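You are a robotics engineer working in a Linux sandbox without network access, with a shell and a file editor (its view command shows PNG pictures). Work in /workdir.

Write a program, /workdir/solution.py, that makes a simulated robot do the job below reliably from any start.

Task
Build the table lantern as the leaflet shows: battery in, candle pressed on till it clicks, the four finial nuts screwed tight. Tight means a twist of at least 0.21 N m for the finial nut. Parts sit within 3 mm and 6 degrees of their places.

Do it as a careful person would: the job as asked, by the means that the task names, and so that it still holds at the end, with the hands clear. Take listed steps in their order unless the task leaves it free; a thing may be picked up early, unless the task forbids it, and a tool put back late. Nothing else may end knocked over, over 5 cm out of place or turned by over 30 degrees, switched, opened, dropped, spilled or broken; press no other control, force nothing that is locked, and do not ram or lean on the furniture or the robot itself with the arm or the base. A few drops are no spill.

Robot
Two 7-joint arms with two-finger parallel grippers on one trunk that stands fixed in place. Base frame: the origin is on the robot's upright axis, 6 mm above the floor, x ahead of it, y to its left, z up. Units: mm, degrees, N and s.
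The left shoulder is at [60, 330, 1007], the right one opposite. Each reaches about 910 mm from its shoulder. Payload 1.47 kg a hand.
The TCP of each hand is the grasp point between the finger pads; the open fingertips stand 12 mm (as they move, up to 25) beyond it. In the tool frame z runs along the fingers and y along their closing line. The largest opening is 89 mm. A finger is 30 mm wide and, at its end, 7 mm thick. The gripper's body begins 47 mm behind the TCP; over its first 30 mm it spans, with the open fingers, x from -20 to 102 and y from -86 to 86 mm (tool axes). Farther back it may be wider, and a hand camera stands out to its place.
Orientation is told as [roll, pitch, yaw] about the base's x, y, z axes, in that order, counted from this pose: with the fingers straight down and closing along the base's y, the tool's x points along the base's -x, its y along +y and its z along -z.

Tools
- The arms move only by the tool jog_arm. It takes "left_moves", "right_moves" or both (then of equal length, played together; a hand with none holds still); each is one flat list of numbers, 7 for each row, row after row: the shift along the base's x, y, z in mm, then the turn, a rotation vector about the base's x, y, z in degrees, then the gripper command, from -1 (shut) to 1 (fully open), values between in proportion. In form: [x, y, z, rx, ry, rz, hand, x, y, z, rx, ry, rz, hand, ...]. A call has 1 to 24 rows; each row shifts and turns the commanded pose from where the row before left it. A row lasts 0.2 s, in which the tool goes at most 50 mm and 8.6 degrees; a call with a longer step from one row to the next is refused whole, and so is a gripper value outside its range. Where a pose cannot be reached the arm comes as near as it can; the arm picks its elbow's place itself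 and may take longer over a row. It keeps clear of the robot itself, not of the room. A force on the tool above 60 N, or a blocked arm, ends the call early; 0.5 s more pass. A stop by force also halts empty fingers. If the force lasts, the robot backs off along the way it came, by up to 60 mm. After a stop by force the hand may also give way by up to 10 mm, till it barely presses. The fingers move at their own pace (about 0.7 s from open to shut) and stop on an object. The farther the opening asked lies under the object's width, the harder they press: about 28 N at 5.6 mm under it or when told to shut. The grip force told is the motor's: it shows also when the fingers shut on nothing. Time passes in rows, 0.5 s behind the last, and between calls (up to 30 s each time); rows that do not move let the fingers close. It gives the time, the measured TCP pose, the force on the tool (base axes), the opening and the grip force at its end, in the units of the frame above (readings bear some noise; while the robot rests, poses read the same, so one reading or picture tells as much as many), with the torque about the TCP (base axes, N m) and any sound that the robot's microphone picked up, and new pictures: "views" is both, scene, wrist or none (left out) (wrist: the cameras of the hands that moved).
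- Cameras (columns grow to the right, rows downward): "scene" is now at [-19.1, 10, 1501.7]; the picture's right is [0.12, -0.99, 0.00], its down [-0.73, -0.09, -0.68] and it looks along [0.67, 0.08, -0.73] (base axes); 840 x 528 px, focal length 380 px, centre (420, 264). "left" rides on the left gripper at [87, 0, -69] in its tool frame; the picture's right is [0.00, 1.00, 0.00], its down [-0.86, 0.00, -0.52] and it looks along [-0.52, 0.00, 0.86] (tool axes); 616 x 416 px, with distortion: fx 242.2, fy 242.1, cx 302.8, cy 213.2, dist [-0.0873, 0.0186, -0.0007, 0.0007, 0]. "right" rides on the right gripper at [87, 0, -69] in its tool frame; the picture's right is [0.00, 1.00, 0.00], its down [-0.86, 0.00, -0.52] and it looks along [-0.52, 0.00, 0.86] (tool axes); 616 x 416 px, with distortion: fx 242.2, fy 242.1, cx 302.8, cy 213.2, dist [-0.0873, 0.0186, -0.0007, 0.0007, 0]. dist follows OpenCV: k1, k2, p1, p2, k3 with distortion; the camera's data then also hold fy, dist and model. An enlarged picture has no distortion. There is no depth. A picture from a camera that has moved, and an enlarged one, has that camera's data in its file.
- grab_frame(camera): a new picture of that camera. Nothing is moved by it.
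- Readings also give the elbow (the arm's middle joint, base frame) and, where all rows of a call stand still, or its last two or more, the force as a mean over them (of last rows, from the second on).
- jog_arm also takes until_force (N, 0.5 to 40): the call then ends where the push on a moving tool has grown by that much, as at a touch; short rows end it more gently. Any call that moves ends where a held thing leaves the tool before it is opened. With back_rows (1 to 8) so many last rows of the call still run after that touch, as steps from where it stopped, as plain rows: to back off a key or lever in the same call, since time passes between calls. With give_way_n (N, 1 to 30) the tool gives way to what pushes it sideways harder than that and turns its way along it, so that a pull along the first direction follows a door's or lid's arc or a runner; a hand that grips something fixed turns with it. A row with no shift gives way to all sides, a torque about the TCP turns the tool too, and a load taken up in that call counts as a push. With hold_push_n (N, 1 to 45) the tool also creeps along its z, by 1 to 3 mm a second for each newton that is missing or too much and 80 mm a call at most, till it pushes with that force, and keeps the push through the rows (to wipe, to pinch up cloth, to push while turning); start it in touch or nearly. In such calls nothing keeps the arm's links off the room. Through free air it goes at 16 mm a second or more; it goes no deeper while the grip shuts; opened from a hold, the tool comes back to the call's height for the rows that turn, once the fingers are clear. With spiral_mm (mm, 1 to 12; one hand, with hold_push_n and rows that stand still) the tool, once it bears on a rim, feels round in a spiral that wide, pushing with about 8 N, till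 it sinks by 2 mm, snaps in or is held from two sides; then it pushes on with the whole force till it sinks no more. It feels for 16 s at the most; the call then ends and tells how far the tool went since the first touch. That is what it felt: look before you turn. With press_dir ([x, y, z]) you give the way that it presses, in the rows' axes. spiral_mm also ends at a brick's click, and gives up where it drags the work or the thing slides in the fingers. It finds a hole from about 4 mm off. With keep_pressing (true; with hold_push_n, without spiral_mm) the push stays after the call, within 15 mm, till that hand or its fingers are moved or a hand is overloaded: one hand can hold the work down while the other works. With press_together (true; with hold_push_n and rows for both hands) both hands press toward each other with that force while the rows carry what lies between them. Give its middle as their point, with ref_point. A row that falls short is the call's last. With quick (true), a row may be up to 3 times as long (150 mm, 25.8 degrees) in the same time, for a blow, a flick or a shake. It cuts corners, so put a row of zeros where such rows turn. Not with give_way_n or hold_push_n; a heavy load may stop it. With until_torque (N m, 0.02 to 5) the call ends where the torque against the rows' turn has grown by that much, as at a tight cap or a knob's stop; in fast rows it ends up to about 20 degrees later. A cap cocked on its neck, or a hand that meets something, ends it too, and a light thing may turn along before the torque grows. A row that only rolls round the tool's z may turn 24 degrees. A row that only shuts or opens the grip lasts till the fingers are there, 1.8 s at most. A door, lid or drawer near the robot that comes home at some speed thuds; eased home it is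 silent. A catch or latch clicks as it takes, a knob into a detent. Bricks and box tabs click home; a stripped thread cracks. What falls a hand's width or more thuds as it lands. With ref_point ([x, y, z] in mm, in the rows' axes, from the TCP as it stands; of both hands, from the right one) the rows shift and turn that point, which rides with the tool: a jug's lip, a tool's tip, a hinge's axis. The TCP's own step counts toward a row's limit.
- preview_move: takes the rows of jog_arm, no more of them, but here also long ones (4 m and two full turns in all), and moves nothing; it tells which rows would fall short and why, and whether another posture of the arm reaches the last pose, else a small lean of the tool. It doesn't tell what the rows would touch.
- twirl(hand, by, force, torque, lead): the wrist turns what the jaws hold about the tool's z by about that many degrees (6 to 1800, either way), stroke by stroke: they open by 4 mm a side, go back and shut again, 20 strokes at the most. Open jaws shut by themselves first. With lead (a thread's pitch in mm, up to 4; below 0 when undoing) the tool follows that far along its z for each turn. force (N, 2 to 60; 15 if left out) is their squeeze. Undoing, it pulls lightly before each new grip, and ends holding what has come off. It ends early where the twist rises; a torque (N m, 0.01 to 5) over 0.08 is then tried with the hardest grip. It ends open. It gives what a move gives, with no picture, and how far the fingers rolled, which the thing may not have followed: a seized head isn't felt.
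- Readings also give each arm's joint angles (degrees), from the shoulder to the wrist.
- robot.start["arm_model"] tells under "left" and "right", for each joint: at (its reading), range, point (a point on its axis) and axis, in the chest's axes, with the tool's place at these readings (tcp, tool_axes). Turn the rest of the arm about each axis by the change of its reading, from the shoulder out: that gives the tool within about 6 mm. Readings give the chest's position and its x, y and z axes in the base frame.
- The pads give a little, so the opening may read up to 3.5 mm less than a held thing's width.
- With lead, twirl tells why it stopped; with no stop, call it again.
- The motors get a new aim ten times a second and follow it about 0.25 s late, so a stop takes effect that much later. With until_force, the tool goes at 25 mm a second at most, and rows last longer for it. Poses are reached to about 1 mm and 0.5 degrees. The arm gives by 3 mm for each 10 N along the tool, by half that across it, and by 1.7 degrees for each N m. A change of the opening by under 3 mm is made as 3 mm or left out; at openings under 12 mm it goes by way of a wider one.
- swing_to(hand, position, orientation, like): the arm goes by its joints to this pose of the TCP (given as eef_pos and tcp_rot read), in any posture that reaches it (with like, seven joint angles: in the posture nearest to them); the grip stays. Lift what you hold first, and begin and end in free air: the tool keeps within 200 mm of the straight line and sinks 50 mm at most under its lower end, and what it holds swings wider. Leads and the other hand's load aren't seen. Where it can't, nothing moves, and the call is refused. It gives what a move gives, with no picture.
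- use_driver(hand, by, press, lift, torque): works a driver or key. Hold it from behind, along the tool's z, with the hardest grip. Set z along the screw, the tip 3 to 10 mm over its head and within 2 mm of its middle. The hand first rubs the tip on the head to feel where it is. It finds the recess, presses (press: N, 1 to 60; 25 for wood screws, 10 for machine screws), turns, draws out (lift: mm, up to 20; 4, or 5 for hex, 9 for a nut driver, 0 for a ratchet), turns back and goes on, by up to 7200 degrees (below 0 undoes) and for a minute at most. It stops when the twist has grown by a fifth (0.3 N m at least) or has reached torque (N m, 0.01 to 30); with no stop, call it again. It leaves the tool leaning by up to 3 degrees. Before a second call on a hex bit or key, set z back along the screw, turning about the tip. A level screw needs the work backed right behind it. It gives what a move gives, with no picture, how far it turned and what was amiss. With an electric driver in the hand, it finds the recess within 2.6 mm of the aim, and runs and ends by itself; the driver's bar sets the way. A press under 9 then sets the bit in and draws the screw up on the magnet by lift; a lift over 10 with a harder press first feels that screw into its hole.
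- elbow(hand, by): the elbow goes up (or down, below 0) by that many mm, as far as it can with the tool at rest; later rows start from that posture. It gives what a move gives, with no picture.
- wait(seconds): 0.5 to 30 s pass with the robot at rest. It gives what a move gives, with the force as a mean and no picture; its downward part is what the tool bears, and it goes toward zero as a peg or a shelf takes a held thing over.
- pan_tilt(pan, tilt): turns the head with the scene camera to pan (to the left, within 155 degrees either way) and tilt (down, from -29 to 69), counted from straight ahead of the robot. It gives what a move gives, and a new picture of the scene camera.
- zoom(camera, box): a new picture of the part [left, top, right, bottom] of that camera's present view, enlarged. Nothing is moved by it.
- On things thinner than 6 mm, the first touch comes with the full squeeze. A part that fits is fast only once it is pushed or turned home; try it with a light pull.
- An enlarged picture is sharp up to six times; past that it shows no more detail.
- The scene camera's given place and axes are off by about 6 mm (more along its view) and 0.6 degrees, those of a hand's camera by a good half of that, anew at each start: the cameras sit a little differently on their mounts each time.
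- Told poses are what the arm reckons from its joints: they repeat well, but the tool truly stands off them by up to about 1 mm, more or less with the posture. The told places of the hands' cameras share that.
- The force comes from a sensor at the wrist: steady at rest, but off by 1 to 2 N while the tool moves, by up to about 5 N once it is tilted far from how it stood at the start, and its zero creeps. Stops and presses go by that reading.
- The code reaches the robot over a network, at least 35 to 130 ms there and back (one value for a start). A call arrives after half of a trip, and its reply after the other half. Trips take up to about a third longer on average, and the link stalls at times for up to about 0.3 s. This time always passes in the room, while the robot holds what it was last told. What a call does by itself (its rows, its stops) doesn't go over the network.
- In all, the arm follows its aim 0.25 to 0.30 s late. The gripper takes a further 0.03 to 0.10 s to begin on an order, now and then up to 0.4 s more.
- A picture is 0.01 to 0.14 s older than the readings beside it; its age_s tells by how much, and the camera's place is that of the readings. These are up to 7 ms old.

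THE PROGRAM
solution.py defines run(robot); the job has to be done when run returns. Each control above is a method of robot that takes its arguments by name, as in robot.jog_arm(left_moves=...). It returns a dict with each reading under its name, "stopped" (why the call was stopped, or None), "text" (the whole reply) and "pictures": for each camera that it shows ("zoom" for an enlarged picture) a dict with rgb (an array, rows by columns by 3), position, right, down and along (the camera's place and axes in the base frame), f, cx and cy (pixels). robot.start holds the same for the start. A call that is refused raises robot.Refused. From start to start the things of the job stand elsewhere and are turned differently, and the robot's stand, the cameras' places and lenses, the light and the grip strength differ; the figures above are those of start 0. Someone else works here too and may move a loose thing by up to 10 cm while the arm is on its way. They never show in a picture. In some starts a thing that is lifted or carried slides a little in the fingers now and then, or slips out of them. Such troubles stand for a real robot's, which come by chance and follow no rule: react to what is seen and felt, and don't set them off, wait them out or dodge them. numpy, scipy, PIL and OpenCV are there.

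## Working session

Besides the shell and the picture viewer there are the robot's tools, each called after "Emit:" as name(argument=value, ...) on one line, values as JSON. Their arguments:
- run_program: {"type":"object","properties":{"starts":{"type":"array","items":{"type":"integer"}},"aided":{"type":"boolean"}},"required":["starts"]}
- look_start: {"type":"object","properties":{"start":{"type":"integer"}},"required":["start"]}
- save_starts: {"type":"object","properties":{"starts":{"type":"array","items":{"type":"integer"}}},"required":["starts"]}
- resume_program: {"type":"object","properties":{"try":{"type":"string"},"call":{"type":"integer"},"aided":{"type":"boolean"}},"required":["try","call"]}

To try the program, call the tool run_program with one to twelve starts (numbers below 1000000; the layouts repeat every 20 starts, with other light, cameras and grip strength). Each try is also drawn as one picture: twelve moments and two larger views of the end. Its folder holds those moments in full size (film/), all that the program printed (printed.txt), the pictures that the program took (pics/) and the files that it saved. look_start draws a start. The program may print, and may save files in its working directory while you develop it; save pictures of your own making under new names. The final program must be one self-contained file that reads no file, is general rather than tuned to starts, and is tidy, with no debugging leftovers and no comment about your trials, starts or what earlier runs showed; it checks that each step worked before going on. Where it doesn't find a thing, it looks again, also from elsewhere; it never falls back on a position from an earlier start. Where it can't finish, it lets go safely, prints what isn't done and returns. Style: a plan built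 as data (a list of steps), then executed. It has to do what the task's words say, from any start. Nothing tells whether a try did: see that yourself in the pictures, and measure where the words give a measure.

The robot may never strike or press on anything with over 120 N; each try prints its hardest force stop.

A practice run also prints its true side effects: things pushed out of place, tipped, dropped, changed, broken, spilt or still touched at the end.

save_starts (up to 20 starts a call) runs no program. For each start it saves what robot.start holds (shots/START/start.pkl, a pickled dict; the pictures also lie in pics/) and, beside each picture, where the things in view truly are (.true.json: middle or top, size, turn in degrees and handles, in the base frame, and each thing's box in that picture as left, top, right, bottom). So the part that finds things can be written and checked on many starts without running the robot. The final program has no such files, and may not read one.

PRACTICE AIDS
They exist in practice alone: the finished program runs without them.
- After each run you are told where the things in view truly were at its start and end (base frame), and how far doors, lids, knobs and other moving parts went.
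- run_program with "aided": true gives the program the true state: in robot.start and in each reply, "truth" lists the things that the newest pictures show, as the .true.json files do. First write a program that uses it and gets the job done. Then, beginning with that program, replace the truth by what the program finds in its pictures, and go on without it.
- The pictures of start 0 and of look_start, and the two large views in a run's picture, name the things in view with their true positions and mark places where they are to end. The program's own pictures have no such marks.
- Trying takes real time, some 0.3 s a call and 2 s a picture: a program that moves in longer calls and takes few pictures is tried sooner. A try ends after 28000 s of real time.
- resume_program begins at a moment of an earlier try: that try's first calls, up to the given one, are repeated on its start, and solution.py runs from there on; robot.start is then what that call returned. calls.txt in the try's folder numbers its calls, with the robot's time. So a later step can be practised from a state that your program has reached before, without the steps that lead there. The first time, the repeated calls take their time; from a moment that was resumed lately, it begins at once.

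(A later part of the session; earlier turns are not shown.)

View /tmp/m.png

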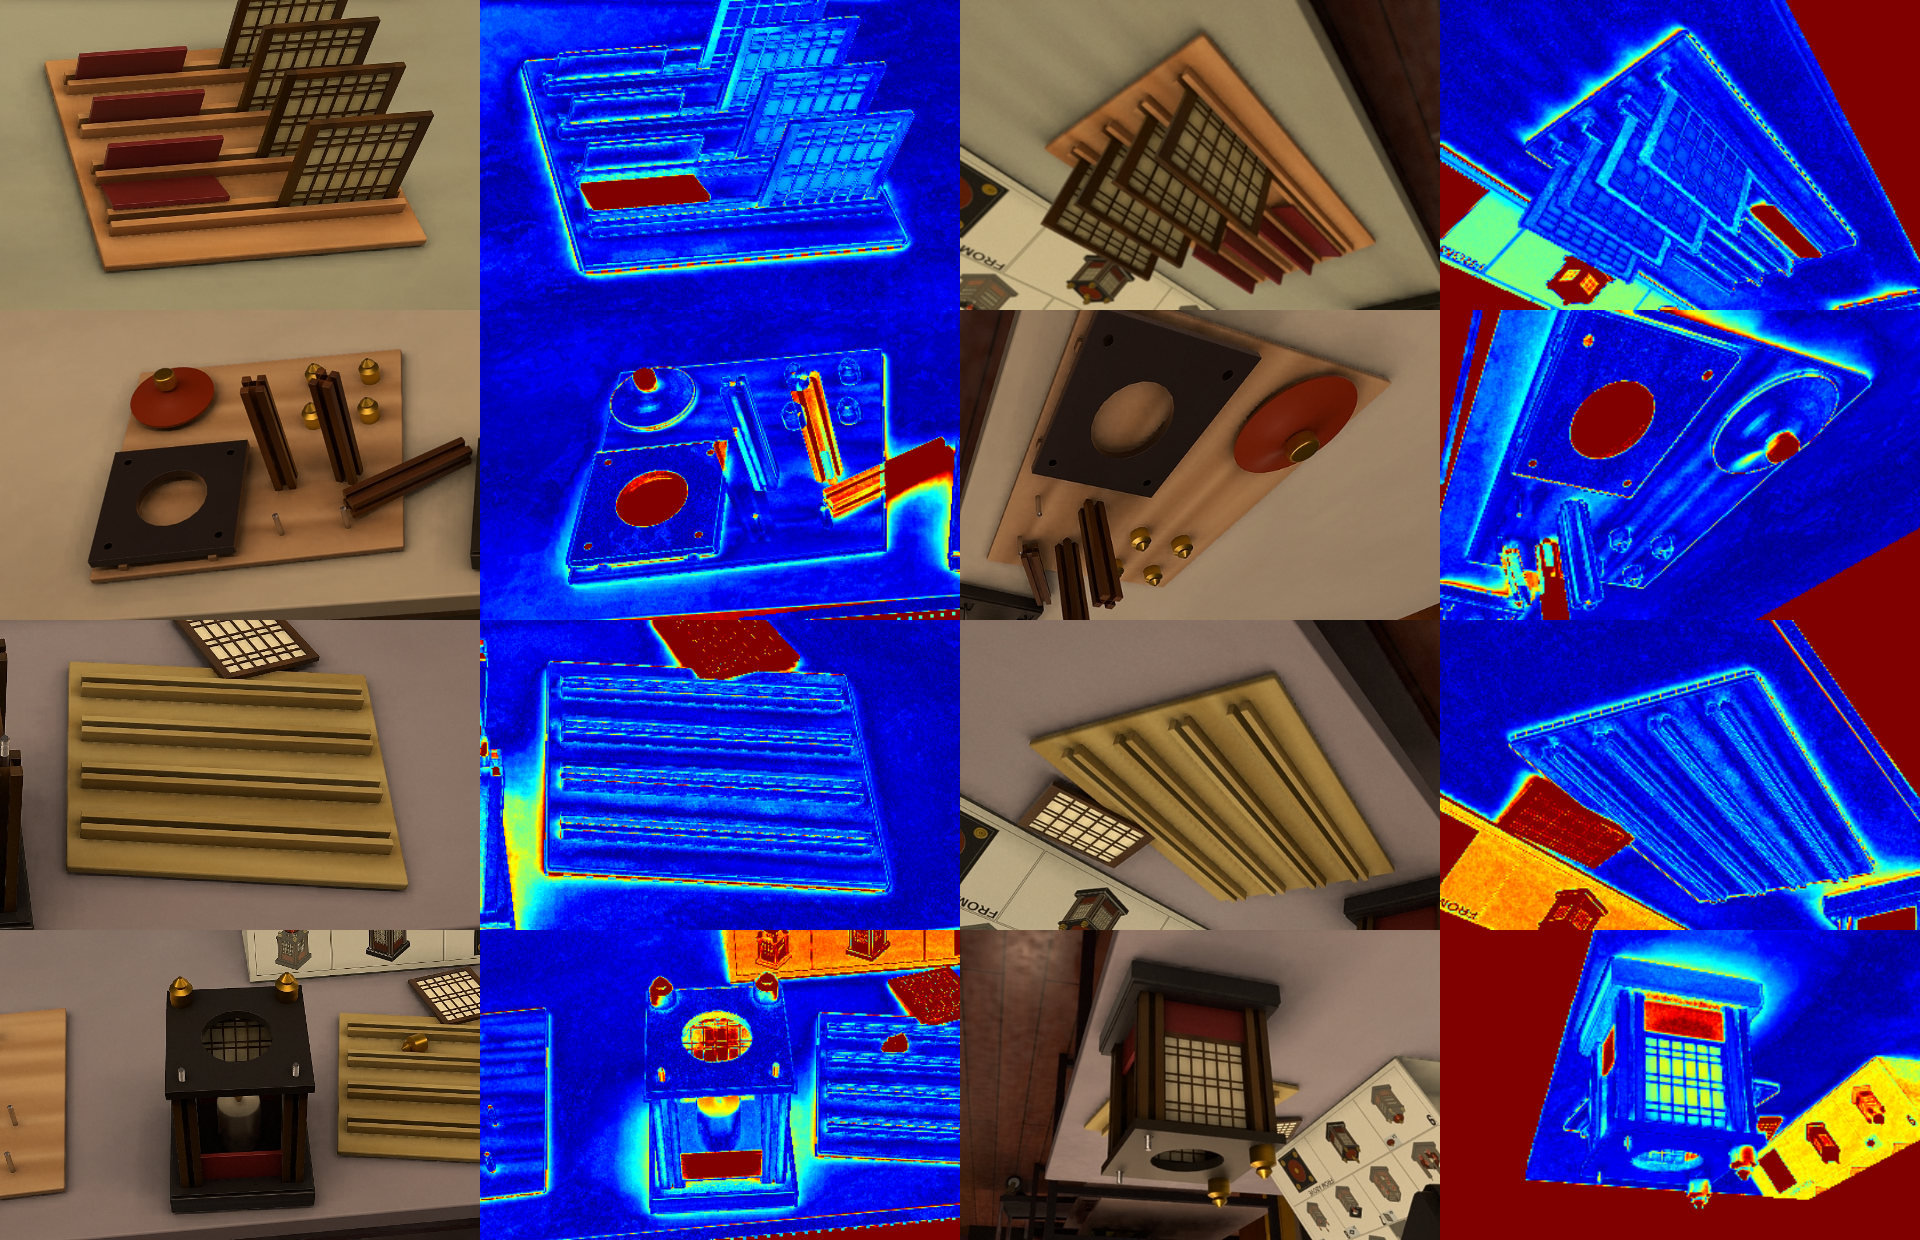

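```bash
cd /workdir/dev && wc -l src/*.py && cat src/00_head.py src/10_geometry.py src/20_kit.py
```

```text
   20 src/00_head.py
  270 src/10_geometry.py
  161 src/20_kit.py
  230 src/30_vision.py
  284 src/40_robot.py
  228 src/50_job.py
   96 src/55_find.py
  120 src/60_take.py
  330 src/70_seat.py
   86 src/90_plan.py
 1825 total
"""Builds the table lantern of the leaflet.

Every part is found by fitting its shape to the edges in the cameras' pictures. The job is a list of
steps (PLAN); each step is checked by sight and touch before the next one begins.
"""
import copy
import itertools
from dataclasses import dataclass
from functools import cached_property, lru_cache

import cv2
import numpy as np
from numpy.linalg import inv, norm
from scipy.linalg import block_diag
from scipy.spatial import cKDTree
from scipy.spatial.transform import Rotation

CORNERS = [(1, 1), (1, -1), (-1, -1), (-1, 1)]


# ---------------------------------------------------------------- poses (4 x 4, mm and degrees)

UP = np.array([0.0, 0.0, 1.0])
DOWN = np.diag([1.0, -1.0, -1.0, 1.0])


def shift(x=0.0, y=0.0, z=0.0):
    pose = np.eye(4)
    pose[:3, 3] = x, y, z
    return pose


def turn(x=0.0, y=0.0, z=0.0):
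    pose = np.eye(4)
    pose[:3, :3] = Rotation.from_rotvec([x, y, z], degrees=True).as_matrix()
    return pose


def from_vector(vector):
    return shift(*vector[:3]) @ turn(*vector[3:])


def to_vector(pose):
    return np.r_[pose[:3, 3], Rotation.from_matrix(pose[:3, :3]).as_rotvec(degrees=True)]


def upright(x, y, z, yaw=0.0):
    return shift(x, y, z) @ turn(z=yaw)


def carry(pose, points):
    return np.asarray(points, float) @ pose[:3, :3].T + pose[:3, 3]


def yaw_of(pose):
    return np.degrees(np.arctan2(pose[1, 0], pose[0, 0]))


def tilt_of(pose):
    return np.degrees(np.arccos(np.clip(pose[2, 2], -1, 1)))


def wrap(angle, period=360.0):
    return (angle + period / 2) % period - period / 2


def step_between(start, end):
    """The shift and the rotation vector, in the base's axes, that lead from one pose to another."""
    rotation = Rotation.from_matrix(end[:3, :3] @ start[:3, :3].T)
    return np.r_[end[:3, 3] - start[:3, 3], rotation.as_rotvec(degrees=True)]


def stepped(pose, step):
    moved = turn(*step[3:]) @ pose
    moved[:3, 3] = pose[:3, 3] + step[:3]
    return moved


def heading(vector):
    return np.degrees(np.arctan2(vector[1], vector[0]))


def lever(points):
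    """How points move for each mm and degree of a small step of their frame."""
    moves = np.zeros((len(points), 3, 6))
    moves[:, :, :3] = np.eye(3)
    moves[:, :, 3:] = np.radians(np.cross(np.eye(3), points[:, None]).transpose(0, 2, 1))
    return moves


class Unknown:
    """A pose under estimation. Its prior has six standard deviations: along its axes, and about them at the pivot."""

    def __init__(self, pose=np.eye(4), spread=(0,) * 6):
        self.pose = pose
        self.expect(spread)

    def expect(self, spread, pivot=(0, 0, 0)):
        self.prior, self.spread, self.pivot = self.pose, np.array(spread, float), np.array(pivot, float)
        return self

    def hold_fixed(self):
        return self.expect((0,) * 6)

    @property
    def weights(self):
        moves = np.r_[lever(self.pivot[None])[0], np.eye(6)[3:]]
        return moves.T @ np.diag(np.maximum(self.spread, 1e-5) ** -2) @ moves


# ---------------------------------------------------------------- shapes: edges to look for, solids that hide them

class Shape:
    def __init__(self, pitch=3.0):
        self.pitch = pitch
        self.edges = np.zeros((0, 7))
        self.cones, self.boxes, self.drums = [], [], []

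    def _add(self, points, tangents, weight):
        self.edges = np.r_[self.edges, np.c_[points, tangents, np.full(len(points), weight)]]
        return self

    def _along(self, a, b):
        length = np.linalg.norm(b - a)
        count = max(2, round(length / self.pitch))
        margin = min(0.25, 1.0 / length)
        shares = margin + (1 - 2 * margin) * (np.arange(count) + 0.5) / count
        return a + shares[:, None] * (b - a), np.tile((b - a) / length, (count, 1))

    def line(self, a, b, weight=1.0):
        return self._add(*self._along(np.array(a, float), np.array(b, float)), weight)

    def loop(self, corners, weight=1.0):
        for a, b in zip(corners, corners[1:] + corners[:1]):
            self.line(a, b, weight)
        return self

    def rectangle(self, length, width, z, x=0.0, y=0.0, weight=1.0):
        return self.loop([(x + i * length / 2, y + j * width / 2, z) for i, j in CORNERS], weight)

    def ring(self, radius, z, x=0.0, y=0.0, weight=1.0):
        count = max(14, round(2 * np.pi * radius / self.pitch))
        angles = 2 * np.pi * np.arange(count) / count
        cos, sin = np.cos(angles), np.sin(angles)
        return self._add(np.c_[x + radius * cos, y + radius * sin, np.full(count, z)], np.c_[-sin, cos, 0 * cos], weight)

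    def solid(self, low, high):
        self.boxes.append((np.array(low, float), np.array(high, float)))
        return self

    def block(self, length, width, bottom, top, x=0.0, y=0.0, foot=0.5):
        self.rectangle(length, width, top, x, y).rectangle(length, width, bottom, x, y, foot)
        for i, j in CORNERS:
            self.line((x + i * length / 2, y + j * width / 2, bottom), (x + i * length / 2, y + j * width / 2, top))
        return self.solid((x - length / 2, y - width / 2, bottom), (x + length / 2, y + width / 2, top))

    def lathe(self, profile, x=0.0, y=0.0):
        """A turned body from (radius, height, weight of the edge there) rows, bottom to top."""
        for radius, z, weight in profile:
            if weight:
                self.ring(radius, z, x, y, weight)
        for (r0, z0, _), (r1, z1, _) in zip(profile, profile[1:]):
            if z1 > z0:
                self.cones.append((x, y, r0, z0, r1, z1))
                shares = np.linspace(0, 1, 2 if r0 == r1 else 4)
                for s, t in zip(shares, shares[1:]):
                    self.drums.append((x, y, r0 + (r1 - r0) * (s if r1 > r0 else t), z0 + (z1 - z0) * s, z0 + (z1 - z0) * t))
        return self

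    def include(self, other, pose=np.eye(4)):
        """Adds another shape, upright and turned by quarter turns only."""
        edges = np.c_[carry(pose, other.edges[:, :3]), other.edges[:, 3:6] @ pose[:3, :3].T, other.edges[:, 6]]
        self.edges = np.r_[self.edges, edges]
        for box in other.boxes:
            self.solid(carry(pose, box).min(0), carry(pose, box).max(0))
        rise = pose[2, 3]
        self.cones += [(*carry(pose, (x, y, 0))[:2], r0, z0 + rise, r1, z1 + rise) for x, y, r0, z0, r1, z1 in other.cones]
        self.drums += [(*carry(pose, (x, y, 0))[:2], r, z0 + rise, z1 + rise) for x, y, r, z0, z1 in other.drums]
        return self

    def between(self, low, high):
        """The same solids with only those edges that lie between these two corners."""
        shape = Shape().include(self)
        shape.edges = self.edges[((self.edges[:, :3] > low) & (self.edges[:, :3] < high)).all(1)]
        shape.cones = [(x, y, r0, max(z0, low[2]) if r0 == r1 else z0, r1, z1) for x, y, r0, z0, r1, z1 in self.cones
                       if low[0] < x < high[0] and low[1] < y < high[1] and low[2] < z1 < high[2]]
        return shape

    def outline(self, eye):
        """Rows of point, tangent and weight: the fixed edges, and the round sides' outlines as seen from eye."""
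        rows = [self.edges]
        for x, y, r0, z0, r1, z1 in self.cones:
            cosine = (r0 + (r1 - r0) / (z1 - z0) * (eye[2] - z0)) / max(np.hypot(eye[0] - x, eye[1] - y), 1e-6)
            if abs(cosine) < 0.95 and z1 - z0 > 2.5:
                for side in (-1, 1):
                    angle = np.arctan2(eye[1] - y, eye[0] - x) + side * np.arccos(cosine)
                    out = np.array([np.cos(angle), np.sin(angle), 0.0])
                    points, tangents = self._along(r0 * out + (x, y, z0), r1 * out + (x, y, z1))
                    rows.append(np.c_[points, tangents, np.ones(len(points))])
        return np.concatenate(rows)

    def hits(self, points, rays, grow=0.0):
        """After how many of its lengths each ray from its point meets the solids, each made larger by grow."""
        rays = np.where(np.abs(rays) < 1e-9, 1e-9, rays)
        spans = [(np.ones((1, len(rays))), 0)]
        if self.boxes:
            boxes = np.array(self.boxes)[..., None]
            enter, leave = 0, np.inf
            for axis in range(3):
                a, b = ((boxes[:, end, axis] + more - points[..., axis]) / rays[:, axis] for end, more in ((0, -grow), (1, grow)))
                enter, leave = np.maximum(enter, np.minimum(a, b)), np.minimum(leave, np.maximum(a, b))
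            spans.append((enter, leave))
        if self.drums:
            x, y, radius, bottom, top = np.array(self.drums).T[..., None]
            x, y, flat = points[..., 0] - x, points[..., 1] - y, (rays[:, :2] ** 2).sum(1)
            middle = -(x * rays[:, 0] + y * rays[:, 1]) / flat
            half = np.sqrt(np.maximum(middle ** 2 - (x ** 2 + y ** 2 - (radius + grow) ** 2) / flat, 0))
            a, b = (bottom - grow - points[..., 2]) / rays[:, 2], (top + grow - points[..., 2]) / rays[:, 2]
            spans.append((np.maximum(np.maximum(np.minimum(a, b), middle - half), 0), np.minimum(np.maximum(a, b), middle + half)))
        return np.concatenate([np.where(enter < leave, enter, np.inf) for enter, leave in spans]).min(0)

    def hides(self, points, eye, grow):
        return self.hits(points, eye - points, grow) < 1

    def gaps(self, points):
        """Each point's distance from the solids."""
        gaps = np.full(len(points), np.inf)
        for low, high in self.boxes:
            gaps = np.minimum(gaps, np.linalg.norm(np.maximum(np.maximum(low - points, points - high), 0), axis=1))
        for x, y, radius, bottom, top in self.drums:
            across = np.maximum(np.hypot(points[:, 0] - x, points[:, 1] - y) - radius, 0)
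            gaps = np.minimum(gaps, np.hypot(across, np.maximum(np.maximum(bottom - points[:, 2], points[:, 2] - top), 0)))
        return gaps

    def apart(self, pose, other):
        """How far the shape's corners are apart at these two poses, at most."""
        return norm(carry(pose, self.corners) - carry(other, self.corners), axis=1).max()

    @cached_property
    def skin(self):
        """Points on the edges and the round sides, for telling how near two shapes come."""
        sides = [self.outline(1e4 * way)[len(self.edges):] for way in np.eye(3)[:2]]
        return np.concatenate([self.edges, *sides])[:, :3]

    @cached_property
    def corners(self):
        return np.array(list(itertools.product(*zip(self.skin.min(0), self.skin.max(0)))))


class Body(Unknown):
    """A shape at a pose in the base frame."""

    def __init__(self, shape, pose, spread=(0,) * 6):
        super().__init__(pose, spread)
        self.shape = shape

    @property
    def place(self):
        return self.pose[:3, 3]

    @property
    def corners(self):
        return carry(self.pose, self.shape.corners)

    @property
    def middle(self):
        return self.corners.mean(0)

    def gaps(self, points):
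        return self.shape.gaps(carry(inv(self.pose), points))

    def gap(self, others, enough=30.0):
        """The distance to the nearest of the other bodies, if it is less than enough."""
        gap = enough
        for other in others:
            if (np.maximum(self.corners.min(0) - other.corners.max(0), other.corners.min(0) - self.corners.max(0)) > gap).any():
                continue
            for a, b in ((self, other), (other, self)):
                points = carry(inv(b.pose) @ a.pose, a.shape.skin)
                near = ((points > b.shape.corners[0] - gap) & (points < b.shape.corners[-1] + gap)).all(1)
                if near.any():
                    gap = min(gap, b.shape.gaps(points[near]).min())
        return gap

    def hides(self, points, eye, grow):
        back = inv(self.pose)
        return self.shape.hides(carry(back, points), carry(back, eye), grow)

    def hits(self, points, rays):
        return self.shape.hits(carry(inv(self.pose), points), rays @ self.pose[:3, :3])
# ---------------------------------------------------------------- the kit

ROD = 52.0          # the rods stand this far from the base's middle lines
PLATE = 10.0        # thickness of the tray and of the rack


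def base_shape():
    shape = Shape(4).block(149, 149, 4, 25.7).rectangle(146.6, 146.6, 30).solid((-73.3, -73.3, 0), (73.3, 73.3, 30))
    shape.include(Shape(2).lathe([(18.5, 30, 0.5), (18.5, 36.5, 1)]).ring(15.5, 36.5))
    for i, j in CORNERS:
        shape.rectangle(23.1, 23.1, 30, i * ROD, j * ROD, 0.5)
        shape.lathe([(3, 30, 0), (3, 187, 0), (2, 188, 0.5)], i * ROD, j * ROD)
    return shape


def post_shape():
    shape = Shape(3).rectangle(7.2, 7.2, 140).solid((-4.3, -4.3, 0), (4.3, 4.3, 140))
    for i, j in CORNERS:
        shape.block(7.6, 7.6, 0, 140, i * 7.15, j * 7.15, foot=1)
    shape.edges[np.abs(shape.edges[:, 5]) > 0.5, 6] = 0.25
    return shape


def board_shape(height):
    shape = Shape(3).block(91, 5, 0, height, foot=1)
    shape.edges[np.abs(shape.edges[:, 4]) > 0.5, 6] = 3
    return shape


def panel_shape():
    shape = board_shape(99)
    for y in (-2.5, 2.5):
        shape.loop([(37.5 * i, y, 49.5 + 43.5 * j) for i, j in CORNERS], 0.6)
    return shape


def frame_shape():
    shape = Shape(3).block(136, 136, 0, 10).ring(34.5, 10)
    for i, j in CORNERS:
        shape.ring(3.8, 10, i * ROD, j * ROD)
    return shape


def tray_shape():
    shape = Shape(5).block(279, 298, 0, PLATE, 5.5, -0.5)
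    fittings = Shape(5).block(140, 9, PLATE, PLATE + 8, -57.6, 35).block(140, 9, PLATE, PLATE + 8, -57.6, 118)
    fittings.edges[:, 6] = 0
    for x, y in PINS:
        fittings.lathe([(2.5, PLATE, 0), (2.5, PLATE + 32, 0)], x, y)
    return shape.include(fittings)


def rack_shape():
    shape = Shape(5).block(218, 249, 0, PLATE)
    for x, side in itertools.product(SLOTS, (-1, 1)):
        shape.include(Shape(12).block(6, 226, PLATE, PLATE + 10, x + 6.25 * side, foot=0))
    return shape


@dataclass(eq=False)
class Kind:
    """A kind of part. Heights count from its underside; a board's x runs along its length."""
    name: str
    shape: Shape
    fold: int           # how many turns about its upright axis leave it as it was (0: it is round)
    store: str          # "tray" or "rack"
    homes: list         # where the kit keeps it in that store
    seats: list         # where it belongs on the base
    gates: tuple        # heights over the seat at which it enters what guides it
    width: float        # between the pads
    gape: float         # opening with which the fingers come and go
    tips: float         # height of the fingertips that hold it
    shoulder: float     # height up to which the pads bear on it
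    leans: tuple        # leans of the tool with which it may be seated
    grips: tuple = ((0, 0, 0),)     # offsets of the grips
    fall: float = 0     # how far it may slide down by itself where the hand cannot follow
    topples: bool = False

    @property
    def height(self):
        return self.shape.corners[-1, 2]

    @property
    def turns(self):
        return [turn(z=angle) for angle in range(0, 360, 360 // (self.fold or 12))]

    @property
    def inverted(self):
        return shift(z=self.height) @ turn(x=180)

    def lying(self, yaw):
        """Its pose on its side, with its top toward yaw."""
        return turn(z=yaw) @ shift(-self.height / 2, 0, self.width / 2) @ turn(y=90)


SLOTS = (-75, -25, 25, 75)
PINS = [(x, y) for x in (-104.1, -39.1) for y in (-95, -30)]
RODS = [(ROD, -ROD), (ROD, ROD), (-ROD, -ROD), (-ROD, ROD)]
SIDES = [(ROD, 0, 90), (0, ROD, 0), (0, -ROD, 0), (-ROD, 0, 90)]

BASE = base_shape()
TABLE = Shape(40).block(600, 1400, -30, 0, x=300)
TRAY = tray_shape()
RACK = rack_shape()
BATTERY = Kind("battery", Shape(2).lathe([(15, 0, 0.7), (15, 20, 1)]).ring(5, 21), 0,
               "tray", [shift(117.4, 14.5, PLATE)], [shift(z=30)],
               gates=(6.5,), width=30, gape=42, tips=8, shoulder=20, leans=(0, 5, 10), topples=True)
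CANDLE = Kind("candle", Shape(2).lathe([(22.5, 0, 0.7), (22.5, 55, 1)]).lathe([(1.5, 55, 0), (5, 64.5, 0), (0.6, 79, 0)]), 0,
              "tray", [shift(52.4, 14.5, PLATE)], [shift(z=30)],
              gates=(6.5,), width=45, gape=58, tips=26, shoulder=55, leans=(0, 5, 10), topples=True)
POST = Kind("post", post_shape(), 4,
            "tray", [shift(x, y, PLATE) for x, y in PINS], [shift(x, y, 26) for x, y in RODS],
            gates=(162, 149, 4), width=22, gape=38, tips=110, shoulder=140, leans=(0, 5, 10, 15, 20, 25), topples=True)
SKIRT = Kind("skirt board", board_shape(36), 2,
             "rack", [upright(x, 62, PLATE, 90) for x in SLOTS], [upright(x, y, 30, yaw) for x, y, yaw in SIDES],
             gates=(136,), width=5, gape=20, tips=20, shoulder=36, leans=(0, 4, 8), grips=((11, 0, 0),), fall=62)
PANEL = Kind("lattice panel", panel_shape(), 2,
             "rack", [upright(x, -62, PLATE, 90) for x in SLOTS], [upright(x, y, 66, yaw) for x, y, yaw in SIDES],
             gates=(100,), width=5, gape=20, tips=78, shoulder=99, leans=(0, 5, 10, 15, 20, 25))
FRAME = Kind("top frame", frame_shape(), 4,
             "tray", [shift(-57.6, 78, PLATE + 8)], [shift(z=166)],
             gates=(22, 9), width=35, gape=54, tips=-4, shoulder=10, leans=(0, 5),
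             grips=tuple((0, y, z) for z in (0, 5.5) for y in (51, -51)))
NUT = Kind("finial nut", Shape(1.5).lathe([(11.5, 0, 0.7), (11.5, 15, 1), (6, 18.5, 0), (7.5, 22, 1), (2, 28, 1)]), 0,
           "tray", [shift(x, y, PLATE) for x in (41.4, 101.4) for y in (-116, -56)], [shift(x, y, 176) for x, y in RODS],
           gates=(12,), width=23, gape=36, tips=3, shoulder=15, leans=(0, 5, 10, 15, 20), topples=True)
ROOF = Kind("roof", Shape(3).lathe([(33.5, 0, 0), (33.5, 8, 0), (45, 8, 0.7), (45, 10.5, 1), (8, 28, 0), (11, 28, 0.6), (11, 44, 1)]), 0,
            "tray", [shift(92.4, 102, PLATE)], [shift(z=168)],
            gates=(8,), width=22, gape=38, tips=29.5, shoulder=44, leans=(0, 4, 8, 12))
KINDS = [BATTERY, CANDLE, POST, SKIRT, PANEL, FRAME, NUT, ROOF]
NUB = BATTERY.shape.between((-6, -6, 20.5), (6, 6, 22))


def stocked(store, shape):
    """The tray or the rack with all its parts at home, as one shape."""
    whole = Shape().include(shape)
    for kind in KINDS:
        for home in kind.homes if kind.store == store else []:
            whole.include(kind.shape, home)
    return whole


class Part(Body):
    def __init__(self, kind, pose):
        super().__init__(kind.shape, pose)
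        self.kind = kind

    @property
    def freedom(self):
        """How far its pose may be off while it rests; boards lean a little in their slots."""
        if abs(self.pose[2, 2]) < 0.5:
            return 3, 4, 4, 5, 2, 1 * (self.kind.fold > 0)
        return 4, 4, 0.5, 3 * (self.kind.store == "rack"), 0, 5 * (self.kind.fold > 0)

    @property
    def swing(self):
        return 5 * (self.kind.fold > 0 or abs(self.pose[2, 2]) < 0.5)

    @property
    def straightened(self):
        return upright(*self.place, yaw_of(self.pose)) if self.pose[2, 2] > 0.9 else self.pose
```

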